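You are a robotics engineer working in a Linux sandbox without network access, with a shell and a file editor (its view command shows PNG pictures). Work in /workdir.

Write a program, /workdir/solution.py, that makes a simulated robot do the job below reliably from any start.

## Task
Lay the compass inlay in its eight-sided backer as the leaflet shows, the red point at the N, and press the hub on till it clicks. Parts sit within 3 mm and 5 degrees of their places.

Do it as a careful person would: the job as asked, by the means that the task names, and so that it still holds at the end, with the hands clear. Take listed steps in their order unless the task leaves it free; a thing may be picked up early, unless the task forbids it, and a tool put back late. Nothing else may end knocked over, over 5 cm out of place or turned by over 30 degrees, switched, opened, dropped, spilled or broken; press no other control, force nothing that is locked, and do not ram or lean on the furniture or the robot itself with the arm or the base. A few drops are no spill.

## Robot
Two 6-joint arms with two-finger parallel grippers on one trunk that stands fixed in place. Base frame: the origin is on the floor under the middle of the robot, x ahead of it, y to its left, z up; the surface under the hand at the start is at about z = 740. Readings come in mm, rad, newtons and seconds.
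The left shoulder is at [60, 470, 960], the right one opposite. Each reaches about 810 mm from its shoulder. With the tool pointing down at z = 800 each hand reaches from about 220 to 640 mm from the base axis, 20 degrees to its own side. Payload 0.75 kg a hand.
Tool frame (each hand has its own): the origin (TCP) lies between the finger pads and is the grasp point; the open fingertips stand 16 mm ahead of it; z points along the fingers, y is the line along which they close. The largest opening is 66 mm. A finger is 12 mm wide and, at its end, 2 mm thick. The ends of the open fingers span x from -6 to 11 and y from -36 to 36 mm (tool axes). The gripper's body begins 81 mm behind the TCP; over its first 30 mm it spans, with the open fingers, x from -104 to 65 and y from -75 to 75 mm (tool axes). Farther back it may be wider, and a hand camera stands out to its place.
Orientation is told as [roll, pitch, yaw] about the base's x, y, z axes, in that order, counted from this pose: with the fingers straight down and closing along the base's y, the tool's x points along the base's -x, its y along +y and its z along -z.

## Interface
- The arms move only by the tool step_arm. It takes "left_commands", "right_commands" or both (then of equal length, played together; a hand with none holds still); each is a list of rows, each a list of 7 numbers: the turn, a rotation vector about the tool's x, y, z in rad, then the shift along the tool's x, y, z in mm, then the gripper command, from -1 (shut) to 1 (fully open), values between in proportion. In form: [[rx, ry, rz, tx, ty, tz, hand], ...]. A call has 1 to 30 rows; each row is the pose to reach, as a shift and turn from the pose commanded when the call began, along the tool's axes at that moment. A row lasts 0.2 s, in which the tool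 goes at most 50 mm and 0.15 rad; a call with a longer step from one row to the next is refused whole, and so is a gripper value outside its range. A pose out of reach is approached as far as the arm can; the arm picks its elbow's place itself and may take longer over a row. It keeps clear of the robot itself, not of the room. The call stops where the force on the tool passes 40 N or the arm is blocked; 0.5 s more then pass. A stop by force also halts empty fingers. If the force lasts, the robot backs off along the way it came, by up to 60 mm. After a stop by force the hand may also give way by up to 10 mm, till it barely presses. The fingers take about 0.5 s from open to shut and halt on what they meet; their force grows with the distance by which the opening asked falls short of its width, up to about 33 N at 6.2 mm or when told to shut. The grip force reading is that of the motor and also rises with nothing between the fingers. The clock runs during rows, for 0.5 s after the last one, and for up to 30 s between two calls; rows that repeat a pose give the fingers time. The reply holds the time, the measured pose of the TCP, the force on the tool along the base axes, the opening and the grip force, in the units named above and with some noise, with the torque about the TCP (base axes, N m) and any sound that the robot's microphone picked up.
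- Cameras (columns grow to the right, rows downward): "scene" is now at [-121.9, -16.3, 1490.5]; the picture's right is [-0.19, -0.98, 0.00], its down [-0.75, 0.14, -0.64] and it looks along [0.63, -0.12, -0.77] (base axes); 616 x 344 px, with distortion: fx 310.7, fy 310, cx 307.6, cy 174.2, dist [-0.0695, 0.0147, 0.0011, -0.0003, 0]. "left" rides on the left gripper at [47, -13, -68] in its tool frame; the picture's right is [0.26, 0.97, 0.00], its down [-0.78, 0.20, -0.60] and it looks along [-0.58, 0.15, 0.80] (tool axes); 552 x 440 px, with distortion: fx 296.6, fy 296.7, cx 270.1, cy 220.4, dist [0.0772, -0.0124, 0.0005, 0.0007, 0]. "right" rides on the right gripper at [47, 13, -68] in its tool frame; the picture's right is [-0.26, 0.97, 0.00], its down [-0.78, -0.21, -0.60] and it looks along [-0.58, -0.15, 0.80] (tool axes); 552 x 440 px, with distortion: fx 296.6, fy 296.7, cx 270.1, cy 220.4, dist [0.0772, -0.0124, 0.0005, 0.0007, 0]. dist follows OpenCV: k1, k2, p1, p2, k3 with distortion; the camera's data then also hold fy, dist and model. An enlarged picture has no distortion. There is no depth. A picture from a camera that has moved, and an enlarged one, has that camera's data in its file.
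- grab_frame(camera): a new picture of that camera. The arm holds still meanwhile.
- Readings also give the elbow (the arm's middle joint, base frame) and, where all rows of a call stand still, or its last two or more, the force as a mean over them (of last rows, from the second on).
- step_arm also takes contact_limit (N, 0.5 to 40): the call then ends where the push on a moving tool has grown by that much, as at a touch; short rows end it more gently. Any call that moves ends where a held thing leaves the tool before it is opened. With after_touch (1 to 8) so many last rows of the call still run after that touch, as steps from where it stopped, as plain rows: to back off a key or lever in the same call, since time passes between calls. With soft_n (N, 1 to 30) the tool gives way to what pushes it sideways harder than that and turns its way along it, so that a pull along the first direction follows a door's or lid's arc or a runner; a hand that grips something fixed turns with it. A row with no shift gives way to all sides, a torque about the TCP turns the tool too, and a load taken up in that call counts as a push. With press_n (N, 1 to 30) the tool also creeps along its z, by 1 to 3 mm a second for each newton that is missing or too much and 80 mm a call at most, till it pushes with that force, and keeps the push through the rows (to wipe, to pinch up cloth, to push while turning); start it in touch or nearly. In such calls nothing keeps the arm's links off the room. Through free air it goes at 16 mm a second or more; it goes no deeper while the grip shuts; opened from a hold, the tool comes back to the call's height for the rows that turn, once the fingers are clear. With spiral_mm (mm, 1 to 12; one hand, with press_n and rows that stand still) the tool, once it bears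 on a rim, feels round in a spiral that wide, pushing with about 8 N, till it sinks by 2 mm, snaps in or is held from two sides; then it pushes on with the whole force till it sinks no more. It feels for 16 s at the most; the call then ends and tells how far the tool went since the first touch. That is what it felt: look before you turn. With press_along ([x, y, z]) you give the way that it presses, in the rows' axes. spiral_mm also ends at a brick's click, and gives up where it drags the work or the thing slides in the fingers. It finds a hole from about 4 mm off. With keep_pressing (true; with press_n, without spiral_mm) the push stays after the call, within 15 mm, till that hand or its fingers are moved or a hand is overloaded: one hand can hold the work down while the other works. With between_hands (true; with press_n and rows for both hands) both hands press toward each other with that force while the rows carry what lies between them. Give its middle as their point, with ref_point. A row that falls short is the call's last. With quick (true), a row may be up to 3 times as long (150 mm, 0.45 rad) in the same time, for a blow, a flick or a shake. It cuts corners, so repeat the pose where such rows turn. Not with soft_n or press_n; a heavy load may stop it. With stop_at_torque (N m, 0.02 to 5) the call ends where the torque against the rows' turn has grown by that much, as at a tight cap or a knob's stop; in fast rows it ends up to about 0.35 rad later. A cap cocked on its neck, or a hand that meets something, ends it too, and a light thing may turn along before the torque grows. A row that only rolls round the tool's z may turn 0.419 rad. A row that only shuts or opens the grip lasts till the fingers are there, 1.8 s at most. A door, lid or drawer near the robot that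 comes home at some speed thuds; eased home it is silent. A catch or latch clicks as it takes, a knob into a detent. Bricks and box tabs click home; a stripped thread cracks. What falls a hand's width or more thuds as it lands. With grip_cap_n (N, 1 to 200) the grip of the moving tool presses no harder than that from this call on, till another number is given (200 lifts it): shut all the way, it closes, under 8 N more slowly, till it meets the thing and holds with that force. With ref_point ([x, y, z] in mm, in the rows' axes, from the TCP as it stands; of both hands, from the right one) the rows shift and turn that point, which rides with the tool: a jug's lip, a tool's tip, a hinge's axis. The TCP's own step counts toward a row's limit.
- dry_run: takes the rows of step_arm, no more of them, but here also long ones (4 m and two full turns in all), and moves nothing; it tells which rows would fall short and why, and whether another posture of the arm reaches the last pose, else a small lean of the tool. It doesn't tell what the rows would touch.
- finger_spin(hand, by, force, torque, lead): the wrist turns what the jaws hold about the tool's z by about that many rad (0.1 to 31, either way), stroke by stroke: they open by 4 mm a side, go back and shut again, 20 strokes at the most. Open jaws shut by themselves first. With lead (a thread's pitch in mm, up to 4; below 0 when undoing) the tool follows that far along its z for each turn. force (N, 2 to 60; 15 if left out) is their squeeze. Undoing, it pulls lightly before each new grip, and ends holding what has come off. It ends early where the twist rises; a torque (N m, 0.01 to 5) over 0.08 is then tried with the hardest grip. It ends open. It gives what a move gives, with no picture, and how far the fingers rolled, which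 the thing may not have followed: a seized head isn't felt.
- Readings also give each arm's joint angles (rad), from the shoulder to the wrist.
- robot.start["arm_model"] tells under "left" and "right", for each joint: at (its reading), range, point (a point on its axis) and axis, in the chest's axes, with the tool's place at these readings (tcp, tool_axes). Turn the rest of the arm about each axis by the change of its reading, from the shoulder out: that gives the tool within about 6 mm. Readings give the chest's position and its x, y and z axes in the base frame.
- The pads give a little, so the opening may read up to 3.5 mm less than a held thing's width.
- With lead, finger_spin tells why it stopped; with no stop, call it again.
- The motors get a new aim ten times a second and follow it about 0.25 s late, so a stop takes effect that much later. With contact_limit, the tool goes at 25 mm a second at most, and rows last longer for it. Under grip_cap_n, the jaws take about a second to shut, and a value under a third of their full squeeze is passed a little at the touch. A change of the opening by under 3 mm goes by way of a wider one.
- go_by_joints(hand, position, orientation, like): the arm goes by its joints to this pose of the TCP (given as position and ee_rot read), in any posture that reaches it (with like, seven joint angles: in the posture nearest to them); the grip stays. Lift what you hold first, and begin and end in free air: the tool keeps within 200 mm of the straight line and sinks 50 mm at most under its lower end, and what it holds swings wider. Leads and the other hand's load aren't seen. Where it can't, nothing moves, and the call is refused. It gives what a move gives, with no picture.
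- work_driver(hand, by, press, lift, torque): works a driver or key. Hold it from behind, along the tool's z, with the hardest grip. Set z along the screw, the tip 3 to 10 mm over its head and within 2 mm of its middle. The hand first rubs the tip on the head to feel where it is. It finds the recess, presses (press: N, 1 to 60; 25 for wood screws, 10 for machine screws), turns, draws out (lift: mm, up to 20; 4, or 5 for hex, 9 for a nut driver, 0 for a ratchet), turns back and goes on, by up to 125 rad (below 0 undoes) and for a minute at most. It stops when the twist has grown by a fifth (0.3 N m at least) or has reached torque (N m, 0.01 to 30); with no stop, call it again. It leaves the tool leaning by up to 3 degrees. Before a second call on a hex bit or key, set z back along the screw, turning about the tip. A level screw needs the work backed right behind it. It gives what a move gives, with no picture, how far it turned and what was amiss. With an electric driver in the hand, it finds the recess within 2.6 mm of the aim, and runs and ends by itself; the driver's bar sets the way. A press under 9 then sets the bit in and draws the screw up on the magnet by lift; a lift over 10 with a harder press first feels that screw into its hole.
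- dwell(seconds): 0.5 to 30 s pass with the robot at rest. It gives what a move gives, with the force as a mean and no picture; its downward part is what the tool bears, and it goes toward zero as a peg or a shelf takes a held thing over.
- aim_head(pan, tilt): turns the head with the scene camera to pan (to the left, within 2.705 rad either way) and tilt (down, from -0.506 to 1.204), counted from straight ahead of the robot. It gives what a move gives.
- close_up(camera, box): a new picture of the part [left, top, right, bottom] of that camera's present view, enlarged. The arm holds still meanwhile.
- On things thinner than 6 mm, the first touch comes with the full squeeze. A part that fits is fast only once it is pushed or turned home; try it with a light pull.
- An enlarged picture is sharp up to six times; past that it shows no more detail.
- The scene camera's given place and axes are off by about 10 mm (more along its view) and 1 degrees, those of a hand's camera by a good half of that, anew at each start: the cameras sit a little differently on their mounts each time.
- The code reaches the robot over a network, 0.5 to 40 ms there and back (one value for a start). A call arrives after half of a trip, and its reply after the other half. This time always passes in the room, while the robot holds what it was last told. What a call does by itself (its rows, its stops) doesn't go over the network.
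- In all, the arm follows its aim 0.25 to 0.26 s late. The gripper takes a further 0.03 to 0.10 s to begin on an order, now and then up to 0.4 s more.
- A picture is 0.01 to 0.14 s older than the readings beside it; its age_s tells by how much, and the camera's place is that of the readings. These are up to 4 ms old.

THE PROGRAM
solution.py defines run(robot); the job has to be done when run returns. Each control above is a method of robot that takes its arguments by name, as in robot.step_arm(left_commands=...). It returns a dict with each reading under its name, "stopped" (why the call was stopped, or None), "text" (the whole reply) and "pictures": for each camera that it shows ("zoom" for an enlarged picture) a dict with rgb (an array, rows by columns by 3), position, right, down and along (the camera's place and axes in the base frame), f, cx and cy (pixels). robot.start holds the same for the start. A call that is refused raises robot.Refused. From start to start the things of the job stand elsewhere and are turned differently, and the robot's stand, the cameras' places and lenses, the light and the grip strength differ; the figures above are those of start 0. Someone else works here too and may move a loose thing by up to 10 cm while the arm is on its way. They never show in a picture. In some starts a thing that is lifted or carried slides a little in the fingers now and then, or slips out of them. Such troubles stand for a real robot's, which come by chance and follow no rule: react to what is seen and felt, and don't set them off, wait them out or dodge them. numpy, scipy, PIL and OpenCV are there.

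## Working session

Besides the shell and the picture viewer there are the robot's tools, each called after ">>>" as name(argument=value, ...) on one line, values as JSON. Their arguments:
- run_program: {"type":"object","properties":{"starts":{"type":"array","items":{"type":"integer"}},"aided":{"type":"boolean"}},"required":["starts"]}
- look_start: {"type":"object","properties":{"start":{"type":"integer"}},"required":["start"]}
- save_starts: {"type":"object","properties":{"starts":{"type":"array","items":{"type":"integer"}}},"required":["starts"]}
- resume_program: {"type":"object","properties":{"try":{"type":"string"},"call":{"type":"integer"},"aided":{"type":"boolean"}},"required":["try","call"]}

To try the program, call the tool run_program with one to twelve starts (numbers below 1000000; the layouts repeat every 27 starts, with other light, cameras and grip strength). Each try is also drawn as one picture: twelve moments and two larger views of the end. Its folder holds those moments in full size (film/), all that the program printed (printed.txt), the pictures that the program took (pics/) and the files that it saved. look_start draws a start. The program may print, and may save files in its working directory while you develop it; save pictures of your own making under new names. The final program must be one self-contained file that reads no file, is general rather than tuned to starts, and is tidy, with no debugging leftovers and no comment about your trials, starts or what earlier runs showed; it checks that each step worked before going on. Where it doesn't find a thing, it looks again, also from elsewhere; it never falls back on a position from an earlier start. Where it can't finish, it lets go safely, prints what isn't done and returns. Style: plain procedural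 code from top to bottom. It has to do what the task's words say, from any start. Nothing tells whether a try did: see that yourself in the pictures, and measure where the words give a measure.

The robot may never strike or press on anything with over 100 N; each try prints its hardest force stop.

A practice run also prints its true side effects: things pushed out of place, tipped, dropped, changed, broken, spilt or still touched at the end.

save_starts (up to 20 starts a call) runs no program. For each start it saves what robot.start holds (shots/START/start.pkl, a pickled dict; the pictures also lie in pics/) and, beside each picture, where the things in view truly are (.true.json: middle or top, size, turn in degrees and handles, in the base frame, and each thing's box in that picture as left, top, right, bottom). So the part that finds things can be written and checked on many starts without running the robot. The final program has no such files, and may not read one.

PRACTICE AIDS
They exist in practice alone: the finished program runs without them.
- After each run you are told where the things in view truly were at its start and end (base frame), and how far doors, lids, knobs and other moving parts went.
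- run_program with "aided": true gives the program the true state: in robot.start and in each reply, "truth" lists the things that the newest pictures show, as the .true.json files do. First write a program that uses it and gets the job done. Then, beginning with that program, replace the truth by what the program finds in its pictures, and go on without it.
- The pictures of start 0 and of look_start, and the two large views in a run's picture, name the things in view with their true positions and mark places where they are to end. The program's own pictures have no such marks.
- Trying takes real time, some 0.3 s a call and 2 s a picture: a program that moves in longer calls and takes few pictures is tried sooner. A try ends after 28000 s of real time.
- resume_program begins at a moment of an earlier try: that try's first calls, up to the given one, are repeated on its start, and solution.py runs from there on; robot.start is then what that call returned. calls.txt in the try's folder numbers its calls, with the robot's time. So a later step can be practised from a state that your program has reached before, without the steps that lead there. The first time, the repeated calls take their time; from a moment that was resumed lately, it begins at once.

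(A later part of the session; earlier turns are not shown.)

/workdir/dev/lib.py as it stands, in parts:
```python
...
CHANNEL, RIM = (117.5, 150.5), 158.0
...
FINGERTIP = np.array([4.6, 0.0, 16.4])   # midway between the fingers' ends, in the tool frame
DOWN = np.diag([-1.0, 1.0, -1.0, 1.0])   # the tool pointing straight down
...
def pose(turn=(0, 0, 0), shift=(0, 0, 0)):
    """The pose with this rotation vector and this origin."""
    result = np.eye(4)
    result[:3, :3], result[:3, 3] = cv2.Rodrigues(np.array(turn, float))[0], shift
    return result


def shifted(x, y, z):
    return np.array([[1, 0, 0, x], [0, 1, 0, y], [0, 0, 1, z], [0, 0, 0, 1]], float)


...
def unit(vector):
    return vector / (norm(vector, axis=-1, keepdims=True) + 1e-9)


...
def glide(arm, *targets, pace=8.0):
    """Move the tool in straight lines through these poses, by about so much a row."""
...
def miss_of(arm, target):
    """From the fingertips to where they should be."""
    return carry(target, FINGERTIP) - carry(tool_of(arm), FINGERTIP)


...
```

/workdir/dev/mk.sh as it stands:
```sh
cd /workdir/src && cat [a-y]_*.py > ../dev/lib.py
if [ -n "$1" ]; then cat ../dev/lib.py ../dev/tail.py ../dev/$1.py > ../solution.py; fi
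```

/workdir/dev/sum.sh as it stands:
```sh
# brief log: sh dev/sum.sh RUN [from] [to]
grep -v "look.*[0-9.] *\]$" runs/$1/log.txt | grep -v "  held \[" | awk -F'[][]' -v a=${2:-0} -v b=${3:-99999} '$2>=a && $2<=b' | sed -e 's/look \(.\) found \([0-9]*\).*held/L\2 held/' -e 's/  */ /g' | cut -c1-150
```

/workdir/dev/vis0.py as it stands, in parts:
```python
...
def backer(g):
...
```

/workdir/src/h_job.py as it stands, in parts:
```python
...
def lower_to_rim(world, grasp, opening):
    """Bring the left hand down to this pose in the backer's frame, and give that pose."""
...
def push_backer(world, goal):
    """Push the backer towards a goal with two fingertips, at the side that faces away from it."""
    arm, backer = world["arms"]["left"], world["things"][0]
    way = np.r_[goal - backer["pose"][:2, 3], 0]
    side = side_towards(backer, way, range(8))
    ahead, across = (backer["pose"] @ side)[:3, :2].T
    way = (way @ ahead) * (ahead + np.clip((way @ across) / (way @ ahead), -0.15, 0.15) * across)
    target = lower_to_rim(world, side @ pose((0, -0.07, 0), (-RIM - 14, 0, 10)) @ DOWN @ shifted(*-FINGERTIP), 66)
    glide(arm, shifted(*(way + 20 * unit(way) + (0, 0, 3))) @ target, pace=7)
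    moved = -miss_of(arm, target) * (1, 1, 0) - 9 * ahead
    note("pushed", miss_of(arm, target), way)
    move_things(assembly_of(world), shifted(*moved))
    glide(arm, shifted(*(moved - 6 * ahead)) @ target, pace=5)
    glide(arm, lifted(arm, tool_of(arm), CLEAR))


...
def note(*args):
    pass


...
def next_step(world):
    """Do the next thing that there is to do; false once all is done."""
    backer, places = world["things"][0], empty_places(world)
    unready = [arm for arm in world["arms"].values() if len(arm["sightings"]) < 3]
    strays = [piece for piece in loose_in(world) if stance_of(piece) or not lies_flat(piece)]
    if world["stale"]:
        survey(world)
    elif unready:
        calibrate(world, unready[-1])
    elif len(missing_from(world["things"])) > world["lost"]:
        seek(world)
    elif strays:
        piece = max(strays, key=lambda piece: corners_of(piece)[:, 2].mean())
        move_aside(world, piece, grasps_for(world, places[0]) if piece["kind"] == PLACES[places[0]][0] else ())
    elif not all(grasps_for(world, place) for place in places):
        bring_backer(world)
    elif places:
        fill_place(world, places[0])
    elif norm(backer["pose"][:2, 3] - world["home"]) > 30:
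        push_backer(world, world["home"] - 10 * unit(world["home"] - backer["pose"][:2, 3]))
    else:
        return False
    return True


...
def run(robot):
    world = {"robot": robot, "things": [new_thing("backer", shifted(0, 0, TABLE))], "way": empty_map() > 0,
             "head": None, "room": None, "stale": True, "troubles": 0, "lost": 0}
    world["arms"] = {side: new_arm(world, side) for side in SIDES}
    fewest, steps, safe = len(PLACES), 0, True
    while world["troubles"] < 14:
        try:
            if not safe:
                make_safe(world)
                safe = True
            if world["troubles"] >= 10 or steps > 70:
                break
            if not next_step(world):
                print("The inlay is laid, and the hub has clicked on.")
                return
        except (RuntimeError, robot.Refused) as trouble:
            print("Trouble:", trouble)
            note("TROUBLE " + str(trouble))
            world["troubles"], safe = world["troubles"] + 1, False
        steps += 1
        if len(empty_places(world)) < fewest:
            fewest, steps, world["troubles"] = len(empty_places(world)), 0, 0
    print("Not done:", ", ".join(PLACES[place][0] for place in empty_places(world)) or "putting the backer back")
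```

>>> resume_program(try="022_start11", call=578)

```text
start 11: the program ran to its end; ended at 1498 s after 50 calls; force stops 0; side effects: none; picture: runs/023_start11/film.png
truly, at the start (base frame, mm): north point middle [604.0, 205.0, 751.0], turned -104.0 degrees; long point middle [624.0, 284.0, 751.0], turned -91.0 degrees; long point middle [742.0, 403.0, 751.0], turned 129.0 degrees; long point middle [558.0, 449.0, 751.0], turned 102.0 degrees; short point middle [496.0, 224.0, 751.0], turned -79.0 degrees; short point middle [498.0, 275.0, 751.0], turned -88.0 degrees; short point middle [615.0, 361.0, 751.0], turned -122.0 degrees; short point middle [459.0, 389.0, 751.0], turned 157.0 degrees; brown border piece middle [318.0, 48.0, 751.0], turned 123.0 degrees; orange border piece middle [674.0, -274.0, 751.0], turned -11.0 degrees; brown border piece middle [320.0, -228.0, 751.0], turned 150.0 degrees; orange border piece middle [615.0, -469.0, 751.0], turned 22.0 degrees; brown border piece middle [469.0, -277.0, 751.0], turned 141.0 degrees; orange border piece middle [667.0, -207.0, 751.0], turned 176.0 degrees; brown border piece middle [668.0, -354.0, 751.0], turned -3.0 degrees; orange border piece middle [394.0, -397.0, 751.0], turned 4.0 degrees
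truly, at the end (base frame, mm): north point middle [465.0, 180.0, 763.0], turned -90.0 degrees; long point middle [332.0, 181.0, 763.0], turned 89.0 degrees; long point middle [398.0, 114.0, 763.0], turned 179.0 degrees; long point middle [399.0, 248.0, 763.0], turned -1.0 degrees; short point middle [359.0, 141.0, 763.0], turned 134.0 degrees; short point middle [439.0, 220.0, 763.0], turned -46.0 degrees; short point middle [437.0, 141.0, 763.0], turned -136.0 degrees; short point middle [360.0, 220.0, 763.0], turned 45.0 degrees; brown border piece middle [533.0, 180.0, 763.0], turned -91.0 degrees; orange border piece middle [303.0, 87.0, 763.0], turned 134.0 degrees; brown border piece middle [399.0, 314.0, 763.0], turned 0.0 degrees; orange border piece middle [492.0, 85.0, 763.0], turned -136.0 degrees; brown border piece middle [265.0, 182.0, 763.0], turned 89.0 degrees; orange border piece middle [493.0, 275.0, 763.0], turned -46.0 degrees; brown border piece middle [396.0, 47.0, 763.0], turned 179.0 degrees; orange border piece middle [305.0, 276.0, 763.0], turned 45.0 degrees
```

```bash
cd /workdir && grep -v look runs/023_start11/log.txt | cut -c1-100
```

```text
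[578] text taken
[590] survey 18 backer [401 197   0  -1] missing [] strays [] 899s
[594] up 0
[595] 6 moved 2.0 up -2.0 F ahead -4.7 z 1.2
[596] 9 moved 2.3 up -1.8 F ahead -7.6 z -1.9
[597] 12 moved 2.6 up -2.7 F ahead -11.7 z 7.8
[598] 15 moved 2.5 up -2.7 F ahead -18.5 z 15.4
[599] 18 moved 2.5 up -2.9 F ahead -22.4 z 21.0
[604] up 0.6
[605] 6 moved 2.2 up -2.2 F ahead -3.8 z 2.0
[606] 9 moved 2.4 up -1.7 F ahead -8.5 z -2.0
[607] 12 moved 2.4 up -1.8 F ahead -12.7 z 4.0
[608] 15 moved 2.5 up -1.0 F ahead -11.1 z -2.2
[609] 18 moved 3.7 up -0.0 F ahead -13.5 z -3.3
[610] 21 moved 5.7 up 1.1 F ahead -16.2 z 1.6
[611] 24 moved 7.8 up 2.8 F ahead -14.8 z -0.2
[612] 27 moved 11.7 up 4.8 F ahead -11.4 z -5.1
[613] 30 moved 14.3 up 6.3 F ahead -12.0 z -2.2
[614] 33 moved 19.0 up 8.5 F ahead -13.0 z -1.5
[619] up 1.2
[620] 6 moved 1.7 up -2.2 F ahead -5.7 z 1.0
[621] 9 moved 2.0 up -1.9 F ahead -8.1 z -2.4
[622] 12 moved 2.0 up -1.1 F ahead -10.2 z -2.6
[623] 15 moved 1.8 up 0.2 F ahead -10.3 z -3.3
[624] 18 moved 4.9 up 2.6 F ahead -8.9 z -4.1
[625] 21 moved 6.3 up 4.3 F ahead -12.4 z -4.0
[626] 24 moved 8.3 up 8.6 F ahead -10.9 z -2.6
```

```bash
cd /workdir && python3 - <<'E'
p='src/h_job.py';s=open(p).read()
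s=s.replace('''    target = lower_to_rim(world, side @ pose((0, -0.07, 0), (-RIM - 14, 0, 10)) @ DOWN @ shifted(*-FINGERTIP), 66)
    glide(arm, shifted(*(way + 20 * unit(way) + (0, 0, 3))) @ target, pace=7)
    moved = -miss_of(arm, target) * (1, 1, 0) - 9 * ahead
''','''    world["pushes"] += 1
    target = lower_to_rim(world, side @ pose((0, -0.07, 0), (-RIM - 14, 0, 8)) @ DOWN @ shifted(*-FINGERTIP), 66)
    # The soft arm dips as it pushes, which would wedge the backer against the table: aim higher.
    glide(arm, *[shifted(*(way * share + 18 * unit(way) + (0, 0, 6.5))) @ target for share in (0, 1)], pace=6)
    moved = -miss_of(arm, target) * (1, 1, 0) - 5 * ahead
    note("force")
''')
s=s.replace('''    elif norm(backer["pose"][:2, 3] - world["home"]) > 30:
        push_backer(world, world["home"] - 10 * unit(world["home"] - backer["pose"][:2, 3]))
''','''    elif norm(backer["pose"][:2, 3] - world["home"]) > 30 and world["pushes"] < 3:
        push_backer(world, world["home"] - 5 * unit(world["home"] - backer["pose"][:2, 3]))
''')
s=s.replace('"troubles": 0, "lost": 0}','"troubles": 0, "lost": 0, "pushes": 0}')
s=s.replace('''                print("The inlay is laid, and the hub has clicked on.")
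''','''                print("The inlay is laid and the hub has clicked on; the backer stands",
                      round(norm(world["things"][0]["pose"][:2, 3] - world["home"])), "mm from where it stood.")
''')
s=s.replace('''            print("Trouble:", trouble)''','''            print("Trouble:", str(trouble).split(";")[0])''')
open(p,'w').write(s)
E
sh dev/mk.sh main0
```

```text
(no output)
```

>>> run_program(starts=[17,4,12,13,19])

```text
start 17: the program ran to its end; ended at 266 s after 103 calls; force stops 0; side effects: none; picture: runs/024_start17/film.png
truly, at the start (base frame, mm): north point middle [653.0, 196.0, 751.0], turned -92.0 degrees; long point middle [707.0, 277.0, 751.0], turned -98.0 degrees; long point middle [686.0, 335.0, 751.0], turned -94.0 degrees; long point middle [505.0, 473.0, 751.0], turned -124.0 degrees; short point middle [485.0, 227.0, 751.0], turned 115.0 degrees; short point middle [573.0, 251.0, 751.0], turned 90.0 degrees; short point middle [415.0, 245.0, 751.0], turned 2.0 degrees; short point middle [410.0, 375.0, 751.0], turned 70.0 degrees; brown border piece middle [314.0, -13.0, 751.0], turned -92.0 degrees; orange border piece middle [553.0, -202.0, 751.0], turned -179.0 degrees; brown border piece middle [527.0, -344.0, 751.0], turned -6.0 degrees; orange border piece middle [577.0, -422.0, 751.0], turned 168.0 degrees; brown border piece middle [345.0, -163.0, 751.0], turned 100.0 degrees; orange border piece middle [485.0, -273.0, 751.0], turned 169.0 degrees; brown border piece middle [705.0, -334.0, 751.0], turned 105.0 degrees; orange border piece middle [398.0, -456.0, 751.0], turned -110.0 degrees
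truly, at the end (base frame, mm): north point middle [584.0, 360.0, 751.0], turned -67.0 degrees; long point middle [707.0, 277.0, 751.0], turned -98.0 degrees; long point middle [686.0, 335.0, 751.0], turned -94.0 degrees; long point middle [505.0, 473.0, 751.0], turned -124.0 degrees; short point middle [485.0, 227.0, 751.0], turned 115.0 degrees; short point middle [573.0, 251.0, 751.0], turned 90.0 degrees; short point middle [415.0, 245.0, 751.0], turned 2.0 degrees; short point middle [410.0, 375.0, 751.0], turned 70.0 degrees; brown border piece middle [216.0, 2.0, 751.0], turned -93.0 degrees; orange border piece middle [553.0, -202.0, 751.0], turned -179.0 degrees; brown border piece middle [527.0, -344.0, 751.0], turned -6.0 degrees; orange border piece middle [577.0, -422.0, 751.0], turned 168.0 degrees; brown border piece middle [345.0, -163.0, 751.0], turned 100.0 degrees; orange border piece middle [485.0, -273.0, 751.0], turned 169.0 degrees; brown border piece middle [705.0, -334.0, 751.0], turned 105.0 degrees; orange border piece middle [398.0, -456.0, 751.0], turned -110.0 degrees
Trouble: the brown piece isn't where it was
Trouble: a move is out of the left arm's reach
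Trouble: a move is out of the left arm's reach
Trouble: a move is out of the left arm's reach
Trouble: a move is out of the left arm's reach
Trouble: a move is out of the left arm's reach
Trouble: a move is out of the left arm's reach
Trouble: a move is out of the left arm's reach
Trouble: a move is out of the left arm's reach
Trouble: a move is out of the left arm's reach
Trouble: a move is out of the left arm's reach
Trouble: a move is out of the left arm's reach
Trouble: a move is out of the left arm's reach
Trouble: a move is out of the left arm's reach
Not done: north, long, long, long, short, short, short, short, brown, brown, brown, brown, orange, orange, orange, orange, hub

start 4: the program ran to its end; ended at 1725 s after 733 calls; force stops 3, the hardest at 47 N; side effects: none; picture: runs/024_start4/film.png
truly, at the start (base frame, mm): north point middle [646.0, 211.0, 751.0], turned -99.0 degrees; long point middle [645.0, 294.0, 751.0], turned -93.0 degrees; long point middle [759.0, 369.0, 751.0], turned -92.0 degrees; long point middle [580.0, 469.0, 751.0], turned 28.0 degrees; short point middle [495.0, 218.0, 751.0], turned -85.0 degrees; short point middle [517.0, 273.0, 751.0], turned -80.0 degrees; short point middle [478.0, 339.0, 751.0], turned -71.0 degrees; short point middle [373.0, 439.0, 751.0], turned -34.0 degrees; brown border piece middle [451.0, -223.0, 751.0], turned 165.0 degrees; orange border piece middle [629.0, -265.0, 751.0], turned 2.0 degrees; brown border piece middle [471.0, -297.0, 751.0], turned 3.0 degrees; orange border piece middle [579.0, -448.0, 751.0], turned 124.0 degrees; brown border piece middle [301.0, -374.0, 751.0], turned -37.0 degrees; orange border piece middle [639.0, -206.0, 751.0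], turned -4.0 degrees; brown border piece middle [706.0, -340.0, 751.0], turned 5.0 degrees; orange border piece middle [301.0, -89.0, 751.0], turned -68.0 degrees
truly, at the end (base frame, mm): north point middle [455.0, 192.0, 763.0], turned -91.0 degrees; long point middle [321.0, 195.0, 763.0], turned 89.0 degrees; long point middle [386.0, 126.0, 763.0], turned 179.0 degrees; long point middle [389.0, 261.0, 763.0], turned -1.0 degrees; short point middle [428.0, 232.0, 763.0], turned -46.0 degrees; short point middle [347.0, 155.0, 763.0], turned 134.0 degrees; short point middle [427.0, 154.0, 763.0], turned -136.0 degrees; short point middle [349.0, 234.0, 763.0], turned 44.0 degrees; brown border piece middle [521.0, 193.0, 763.0], turned -91.0 degrees; orange border piece middle [292.0, 100.0, 763.0], turned 134.0 degrees; brown border piece middle [389.0, 328.0, 763.0], turned -1.0 degrees; orange border piece middle [481.0, 98.0, 763.0], turned -136.0 degrees; brown border piece middle [253.0, 197.0, 763.0], turned 89.0 degrees; orange border piece middle [294.0, 290.0, 763.0], turned 44.0 degrees; brown border piece middle [386.0, 60.0, 763.0], turned 179.0 degrees; orange border piece middle [483.0, 287.0, 763.0], turned -46.0 degrees
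Trouble: stopped in row 1 (left hand): the held thing left the tool
Trouble: the short piece doesn't go in
Trouble: stopped in row 1 (right hand): the held thing left the tool
Trouble: stopped in row 8 (left hand): the force on the tool passed its limit at 47 N (the readings are from after the stop)
Trouble: stopped in row 8 (left hand): the force on the tool passed its limit at 43 N (the readings are from after the stop)
Trouble: stopped in row 8 (left hand): the force on the tool passed its limit at 47 N (the readings are from after the stop)
The inlay is laid and the hub has clicked on; the backer stands 261 mm from where it stood.

start 12: the program ran to its end; ended at 1508 s after 616 calls; force stops 2, the hardest at 43 N; side effects: none; picture: runs/024_start12/film.png
truly, at the start (base frame, mm): north point middle [609.0, 265.0, 751.0], turned -88.0 degrees; long point middle [731.0, 345.0, 751.0], turned -74.0 degrees; long point middle [637.0, 391.0, 751.0], turned 163.0 degrees; long point middle [744.0, 528.0, 751.0], turned -136.0 degrees; short point middle [453.0, 292.0, 751.0], turned 74.0 degrees; short point middle [547.0, 330.0, 751.0], turned -93.0 degrees; short point middle [414.0, 363.0, 751.0], turned -121.0 degrees; short point middle [629.0, 491.0, 751.0], turned 175.0 degrees; brown border piece middle [518.0, -178.0, 751.0], turned 2.0 degrees; orange border piece middle [390.0, -307.0, 751.0], turned 59.0 degrees; brown border piece middle [564.0, -297.0, 751.0], turned -1.0 degrees; orange border piece middle [755.0, -399.0, 751.0], turned 173.0 degrees; brown border piece middle [538.0, -230.0, 751.0], turned 1.0 degrees; orange border piece middle [693.0, -195.0, 751.0], turned -140.0 degrees; brown border piece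 middle [719.0, -332.0, 751.0], turned -174.0 degrees; orange border piece middle [351.0, -72.0, 751.0], turned 98.0 degrees
truly, at the end (base frame, mm): north point middle [680.0, 56.0, 763.0], turned -90.0 degrees; long point middle [546.0, 57.0, 763.0], turned 90.0 degrees; long point middle [614.0, 124.0, 763.0], turned 0.0 degrees; long point middle [613.0, -10.0, 763.0], turned 180.0 degrees; short point middle [574.0, 17.0, 763.0], turned 135.0 degrees; short point middle [574.0, 96.0, 763.0], turned 45.0 degrees; short point middle [653.0, 96.0, 763.0], turned -45.0 degrees; short point middle [652.0, 18.0, 763.0], turned -135.0 degrees; brown border piece middle [747.0, 57.0, 763.0], turned -90.0 degrees; orange border piece middle [519.0, 152.0, 763.0], turned 45.0 degrees; brown border piece middle [479.0, 58.0, 763.0], turned 90.0 degrees; orange border piece middle [707.0, -39.0, 763.0], turned -135.0 degrees; brown border piece middle [613.0, 190.0, 763.0], turned 0.0 degrees; orange border piece middle [517.0, -37.0, 763.0], turned 134.0 degrees; brown border piece middle [611.0, -77.0, 763.0], turned 180.0 degrees; orange border piece middle [707.0, 151.0, 763.0], turned -45.0 degrees
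Trouble: stopped in row 8 (left hand): the force on the tool passed its limit at 43 N (the readings are from after the stop)
Trouble: stopped in row 9 (left hand): the force on the tool passed its limit at 41 N (the readings are from after the stop)
The inlay is laid and the hub has clicked on; the backer stands 6 mm from where it stood.

start 13: the program ran to its end; ended at 387 s after 148 calls; force stops 0; side effects: none; picture: runs/024_start13/film.png
truly, at the start (base frame, mm): north point middle [622.0, 96.0, 751.0], turned -90.0 degrees; long point middle [687.0, 189.0, 751.0], turned -76.0 degrees; long point middle [630.0, 291.0, 751.0], turned 91.0 degrees; long point middle [665.0, 404.0, 751.0], turned 97.0 degrees; short point middle [482.0, 108.0, 751.0], turned -78.0 degrees; short point middle [571.0, 204.0, 751.0], turned -69.0 degrees; short point middle [456.0, 189.0, 751.0], turned 30.0 degrees; short point middle [407.0, 332.0, 751.0], turned 104.0 degrees; brown border piece middle [460.0, -316.0, 751.0], turned 6.0 degrees; orange border piece middle [619.0, -369.0, 751.0], turned -2.0 degrees; brown border piece middle [320.0, -417.0, 751.0], turned -21.0 degrees; orange border piece middle [681.0, -556.0, 751.0], turned 57.0 degrees; brown border piece middle [466.0, -378.0, 751.0], turned -6.0 degrees; orange border piece middle [603.0, -299.0, 751.0], turned 10.0 degrees; brown border piece middle [511.0, -484.0, 751.0], turned 11.0 degrees; orange border piece middle [295.0, -291.0, 751.0], turned -68.0 degrees
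truly, at the end (base frame, mm): north point middle [580.0, 342.0, 751.0], turned -91.0 degrees; long point middle [630.0, 291.0, 751.0], turned 91.0 degrees; long point middle [665.0, 404.0, 751.0], turned 97.0 degrees; short point middle [361.0, 385.0, 751.0], turned -91.0 degrees; short point middle [344.0, 440.0, 751.0], turned 112.0 degrees; brown border piece middle [460.0, -316.0, 751.0], turned 6.0 degrees; orange border piece middle [619.0, -369.0, 751.0], turned -2.0 degrees; brown border piece middle [320.0, -417.0, 751.0], turned -21.0 degrees; orange border piece middle [681.0, -556.0, 751.0], turned 57.0 degrees; brown border piece middle [466.0, -378.0, 751.0], turned -6.0 degrees; orange border piece middle [603.0, -299.0, 751.0], turned 10.0 degrees; brown border piece middle [511.0, -484.0, 751.0], turned 11.0 degrees; orange border piece middle [295.0, -291.0, 751.0], turned -68.0 degrees; inlay backer middle [562.0, -100.0, 751.0], turned -90.0 degrees; red grooved board middle [407.0, -730.0, 752.0], turned 0.0 degrees; compass leaflet middle [842.0, -165.0, 873.0], turned -89.0 degrees
Trouble: a move is out of the left arm's reach
Trouble: a move is out of the left arm's reach
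Trouble: a move is out of the left arm's reach
Trouble: a move is out of the left arm's reach
Trouble: a move is out of the left arm's reach
Trouble: a move is out of the left arm's reach
Trouble: a move is out of the left arm's reach
Trouble: a move is out of the left arm's reach
Trouble: a move is out of the left arm's reach
Trouble: a move is out of the left arm's reach
Trouble: a move is out of the left arm's reach
Trouble: a move is out of the left arm's reach
Trouble: a move is out of the left arm's reach
Trouble: a move is out of the left arm's reach
Not done: north, long, long, long, short, short, short, short, brown, brown, brown, brown, orange, orange, orange, orange, hub

start 19: the program ran to its end; ended at 1567 s after 649 calls; force stops 3, the hardest at 50 N; side effects: none; picture: runs/024_start19/film.png
truly, at the start (base frame, mm): north point middle [640.0, 213.0, 751.0], turned -100.0 degrees; long point middle [652.0, 285.0, 751.0], turned -82.0 degrees; long point middle [588.0, 361.0, 751.0], turned -99.0 degrees; long point middle [648.0, 462.0, 751.0], turned -13.0 degrees; short point middle [518.0, 207.0, 751.0], turned -73.0 degrees; short point middle [449.0, 311.0, 751.0], turned -57.0 degrees; short point middle [338.0, 347.0, 751.0], turned -25.0 degrees; short point middle [485.0, 430.0, 751.0], turned -180.0 degrees; brown border piece middle [331.0, -239.0, 751.0], turned -103.0 degrees; orange border piece middle [652.0, -264.0, 751.0], turned 2.0 degrees; brown border piece middle [483.0, -340.0, 751.0], turned 7.0 degrees; orange border piece middle [662.0, -461.0, 751.0], turned -5.0 degrees; brown border piece middle [450.0, -244.0, 751.0], turned -128.0 degrees; orange border piece middle [623.0, -201.0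, 751.0], turned 0.0 degrees; brown border piece middle [725.0, -376.0, 751.0], turned 157.0 degrees; orange border piece middle [439.0, -430.0, 751.0], turned -5.0 degrees
truly, at the end (base frame, mm): north point middle [461.0, 171.0, 763.0], turned -90.0 degrees; long point middle [394.0, 103.0, 763.0], turned -180.0 degrees; long point middle [393.0, 238.0, 763.0], turned 0.0 degrees; long point middle [327.0, 170.0, 763.0], turned 90.0 degrees; short point middle [434.0, 131.0, 763.0], turned -135.0 degrees; short point middle [354.0, 209.0, 763.0], turned 45.0 degrees; short point middle [433.0, 210.0, 763.0], turned -45.0 degrees; short point middle [354.0, 130.0, 763.0], turned 135.0 degrees; brown border piece middle [528.0, 172.0, 763.0], turned -90.0 degrees; orange border piece middle [299.0, 265.0, 763.0], turned 45.0 degrees; brown border piece middle [259.0, 171.0, 763.0], turned 90.0 degrees; orange border piece middle [489.0, 76.0, 763.0], turned -135.0 degrees; brown border piece middle [393.0, 305.0, 763.0], turned 0.0 degrees; orange border piece middle [488.0, 265.0, 763.0], turned -45.0 degrees; brown border piece middle [395.0, 36.0, 763.0], turned -180.0 degrees; orange border piece middle [300.0, 75.0, 763.0], turned 135.0 degrees
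Trouble: the brown piece isn't where it was
Trouble: stopped in row 8 (left hand): the force on the tool passed its limit at 40 N (the readings are from after the stop)
Trouble: stopped in row 8 (left hand): the force on the tool passed its limit at 50 N (the readings are from after the stop)
Trouble: stopped in row 8 (left hand): the force on the tool passed its limit at 40 N (the readings are from after the stop)
The inlay is laid and the hub has clicked on; the backer stands 240 mm from where it stood.
```

```bash
cd /workdir && sh dev/sum.sh 024_start17 45 | head -16; echo; sh dev/sum.sh 024_start13 100 | head -18; echo; sh dev/sum.sh 024_start12 | grep -A14 "checkpoint 17" | cut -c1-110 | grep -v REPLY; echo; sh dev/sum.sh 024_start4 | grep -B26 "doesn't go in" | cut -c1-110
```

```text
[46] w 29.6 of 29.1
[47] put [579.4 339.1] 22.5 0.0
[63] survey 18 backer [552 -21 0 -1] missing [] strays [] 127s
[63] pick l brown [303 -30 0 -3] lean [0. 0.] at [0. 0. 9.6] open 54.0
[66] !! TROUBLE the brown piece isn't where it was
[81] survey 17 backer [552 -21 0 -1] missing ['brown'] strays [] 181s
[91] !! TROUBLE a move is out of the left arm's reach
[92] !! TROUBLE a move is out of the left arm's reach
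[93] !! TROUBLE a move is out of the left arm's reach
[94] !! TROUBLE a move is out of the left arm's reach
[95] !! TROUBLE a move is out of the left arm's reach
[96] !! TROUBLE a move is out of the left arm's reach
[97] !! TROUBLE a move is out of the left arm's reach
[98] !! TROUBLE a move is out of the left arm's reach
[99] !! TROUBLE a move is out of the left arm's reach
[100] !! TROUBLE a move is out of the left arm's reach

[101] miss [ 0.6 -0.2 0.1]
[103] w 22.1 of 23.3
[104] put [502. 389.] -90.0 0.0
[104] route 3.0 19.31 [ 1.6 167.6 0. ]
[109] pick l hub [384 210 0 -2] lean [-0. -0.] at [ 0. 0. 16.] open 59.0
[112] miss [ 1. -1.1 -0.5]
[114] w 36.5 of 37.4
[115] put [446. 406.] -112.5 0.0
[132] survey 18 backer [571 -76 0 1] missing [] strays [] 310s
[132] slide [394. 192.]
[132] route 8.0 20.0 [105.5 186. 193.1 28.8 22.8 298.6 292.2 0. ]
[135] !! TROUBLE a move is out of the left arm's reach
[136] !! TROUBLE a move is out of the left arm's reach
[137] !! TROUBLE a move is out of the left arm's reach
[138] !! TROUBLE a move is out of the left arm's reach
[139] !! TROUBLE a move is out of the left arm's reach
[140] !! TROUBLE a move is out of the left arm's reach
[141] !! TROUBLE a move is out of the left arm's reach

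[549] == checkpoint 17 1000s
[561] survey 18 backer [415 223 0 0] missing [] strays [] 1010s
[565] !! TROUBLE stopped in row 8 (left hand): the force on the tool passed its limit at 43 N (the readings ar
[579] survey 18 backer [420 218 0 0] missing [] strays [] 1030s
[583] !! TROUBLE stopped in row 9 (left hand): the force on the tool passed its limit at 41 N (the readings ar
[597] survey 18 backer [432 207 0 -1] missing [] strays [] 1051s
[602] F [-12.7, 11.0, 1.3]
[602] pushed [-173.6 154.9 2.1] [ 164.2 -157.5 -0. ]
[616] survey 18 backer [601 52 0 0] missing [] strays [] 1091s
[616] END 1091s

[238] over [-0.1 5.7 -0. -6.9 -0.4 12.5] F [0.0, -0.6, 1.6]
[239] in [ 0.1 -0.1 0.2 0.5 0.4 -0.7] F [2.6, -3.0, 1.1]
[243] check -0.27 -0.82 [0.2 0. ] [ 0.9 467. ]
[243] == checkpoint 4 436s
[243] pick l short [334 465 0 45] lean [-0. 0.] at [-2. 0. 14.1] open 44.0
[247] miss [ 2.2 -0.4 0.7]
[249] w 22.1 of 22.0
[252] over [ 0.3 7.4 0.1 -6. 0.6 13.1] F [1.0, -0.3, 1.5]
[254] in [-0.1 -0.1 -0.3 0.6 0.2 -0.4] F [-1.8, 2.5, 10.5]
[258] check -0.43 -0.67 [-0.1 0. ] [ 0.9 346. ]
[258] == checkpoint 5 463s
[258] pick l short [388 442 0 56] lean [ 0. -0.] at [-2. 0. 14.1] open 44.0
[261] miss [1.3 0.3 0.7]
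[263] w 22.7 of 22.0
[266] over [ 0. 7.2 0.2 -4.6 -0. 12.5] F [1.0, 0.5, 0.3]
[267] in [-0.3 1.3 -0.2 -5.3 -0.7 8.5] F [-7.7, 8.0, 25.2]
[270] over [-0. 7. 0.2 -5.2 -0.3 12.8] F [-0.2, -1.1, 0.7]
[271] in [-0.4 1.1 -0.2 -4.5 -2. 8.6] F [-9.7, 8.4, 26.0]
[274] over [ 0.1 7.2 -0. -2.7 -0.3 11.3] F [-0.7, -1.3, 0.7]
[275] in [-0.1 0.1 -0. 2.8 -0. 2.6] F [-9.0, 8.8, 21.9]
[278] over [ 0.1 7.2 0.2 -6.2 0.6 13.1] F [0.1, -0.7, 1.1]
[280] in [-0.2 1.1 0. -7.6 -1.3 8.9] F [-9.1, 8.5, 27.2]
[283] over [-0.1 7.1 0.1 -1.1 -0.3 12.4] F [0.3, -0.3, 1.9]
[284] in [-0.2 -0. -0.2 3.8 0. 3.2] F [-10.3, 8.4, 23.3]
[287] over [-0.1 7.3 0. -8.6 -0.2 12.8] F [0.4, -1.0, 0.5]
[288] in [-0.4 1.2 0.1 -8.4 -1.3 9.3] F [-9.0, 7.5, 26.8]
[289] !! TROUBLE the short piece doesn't go in
```

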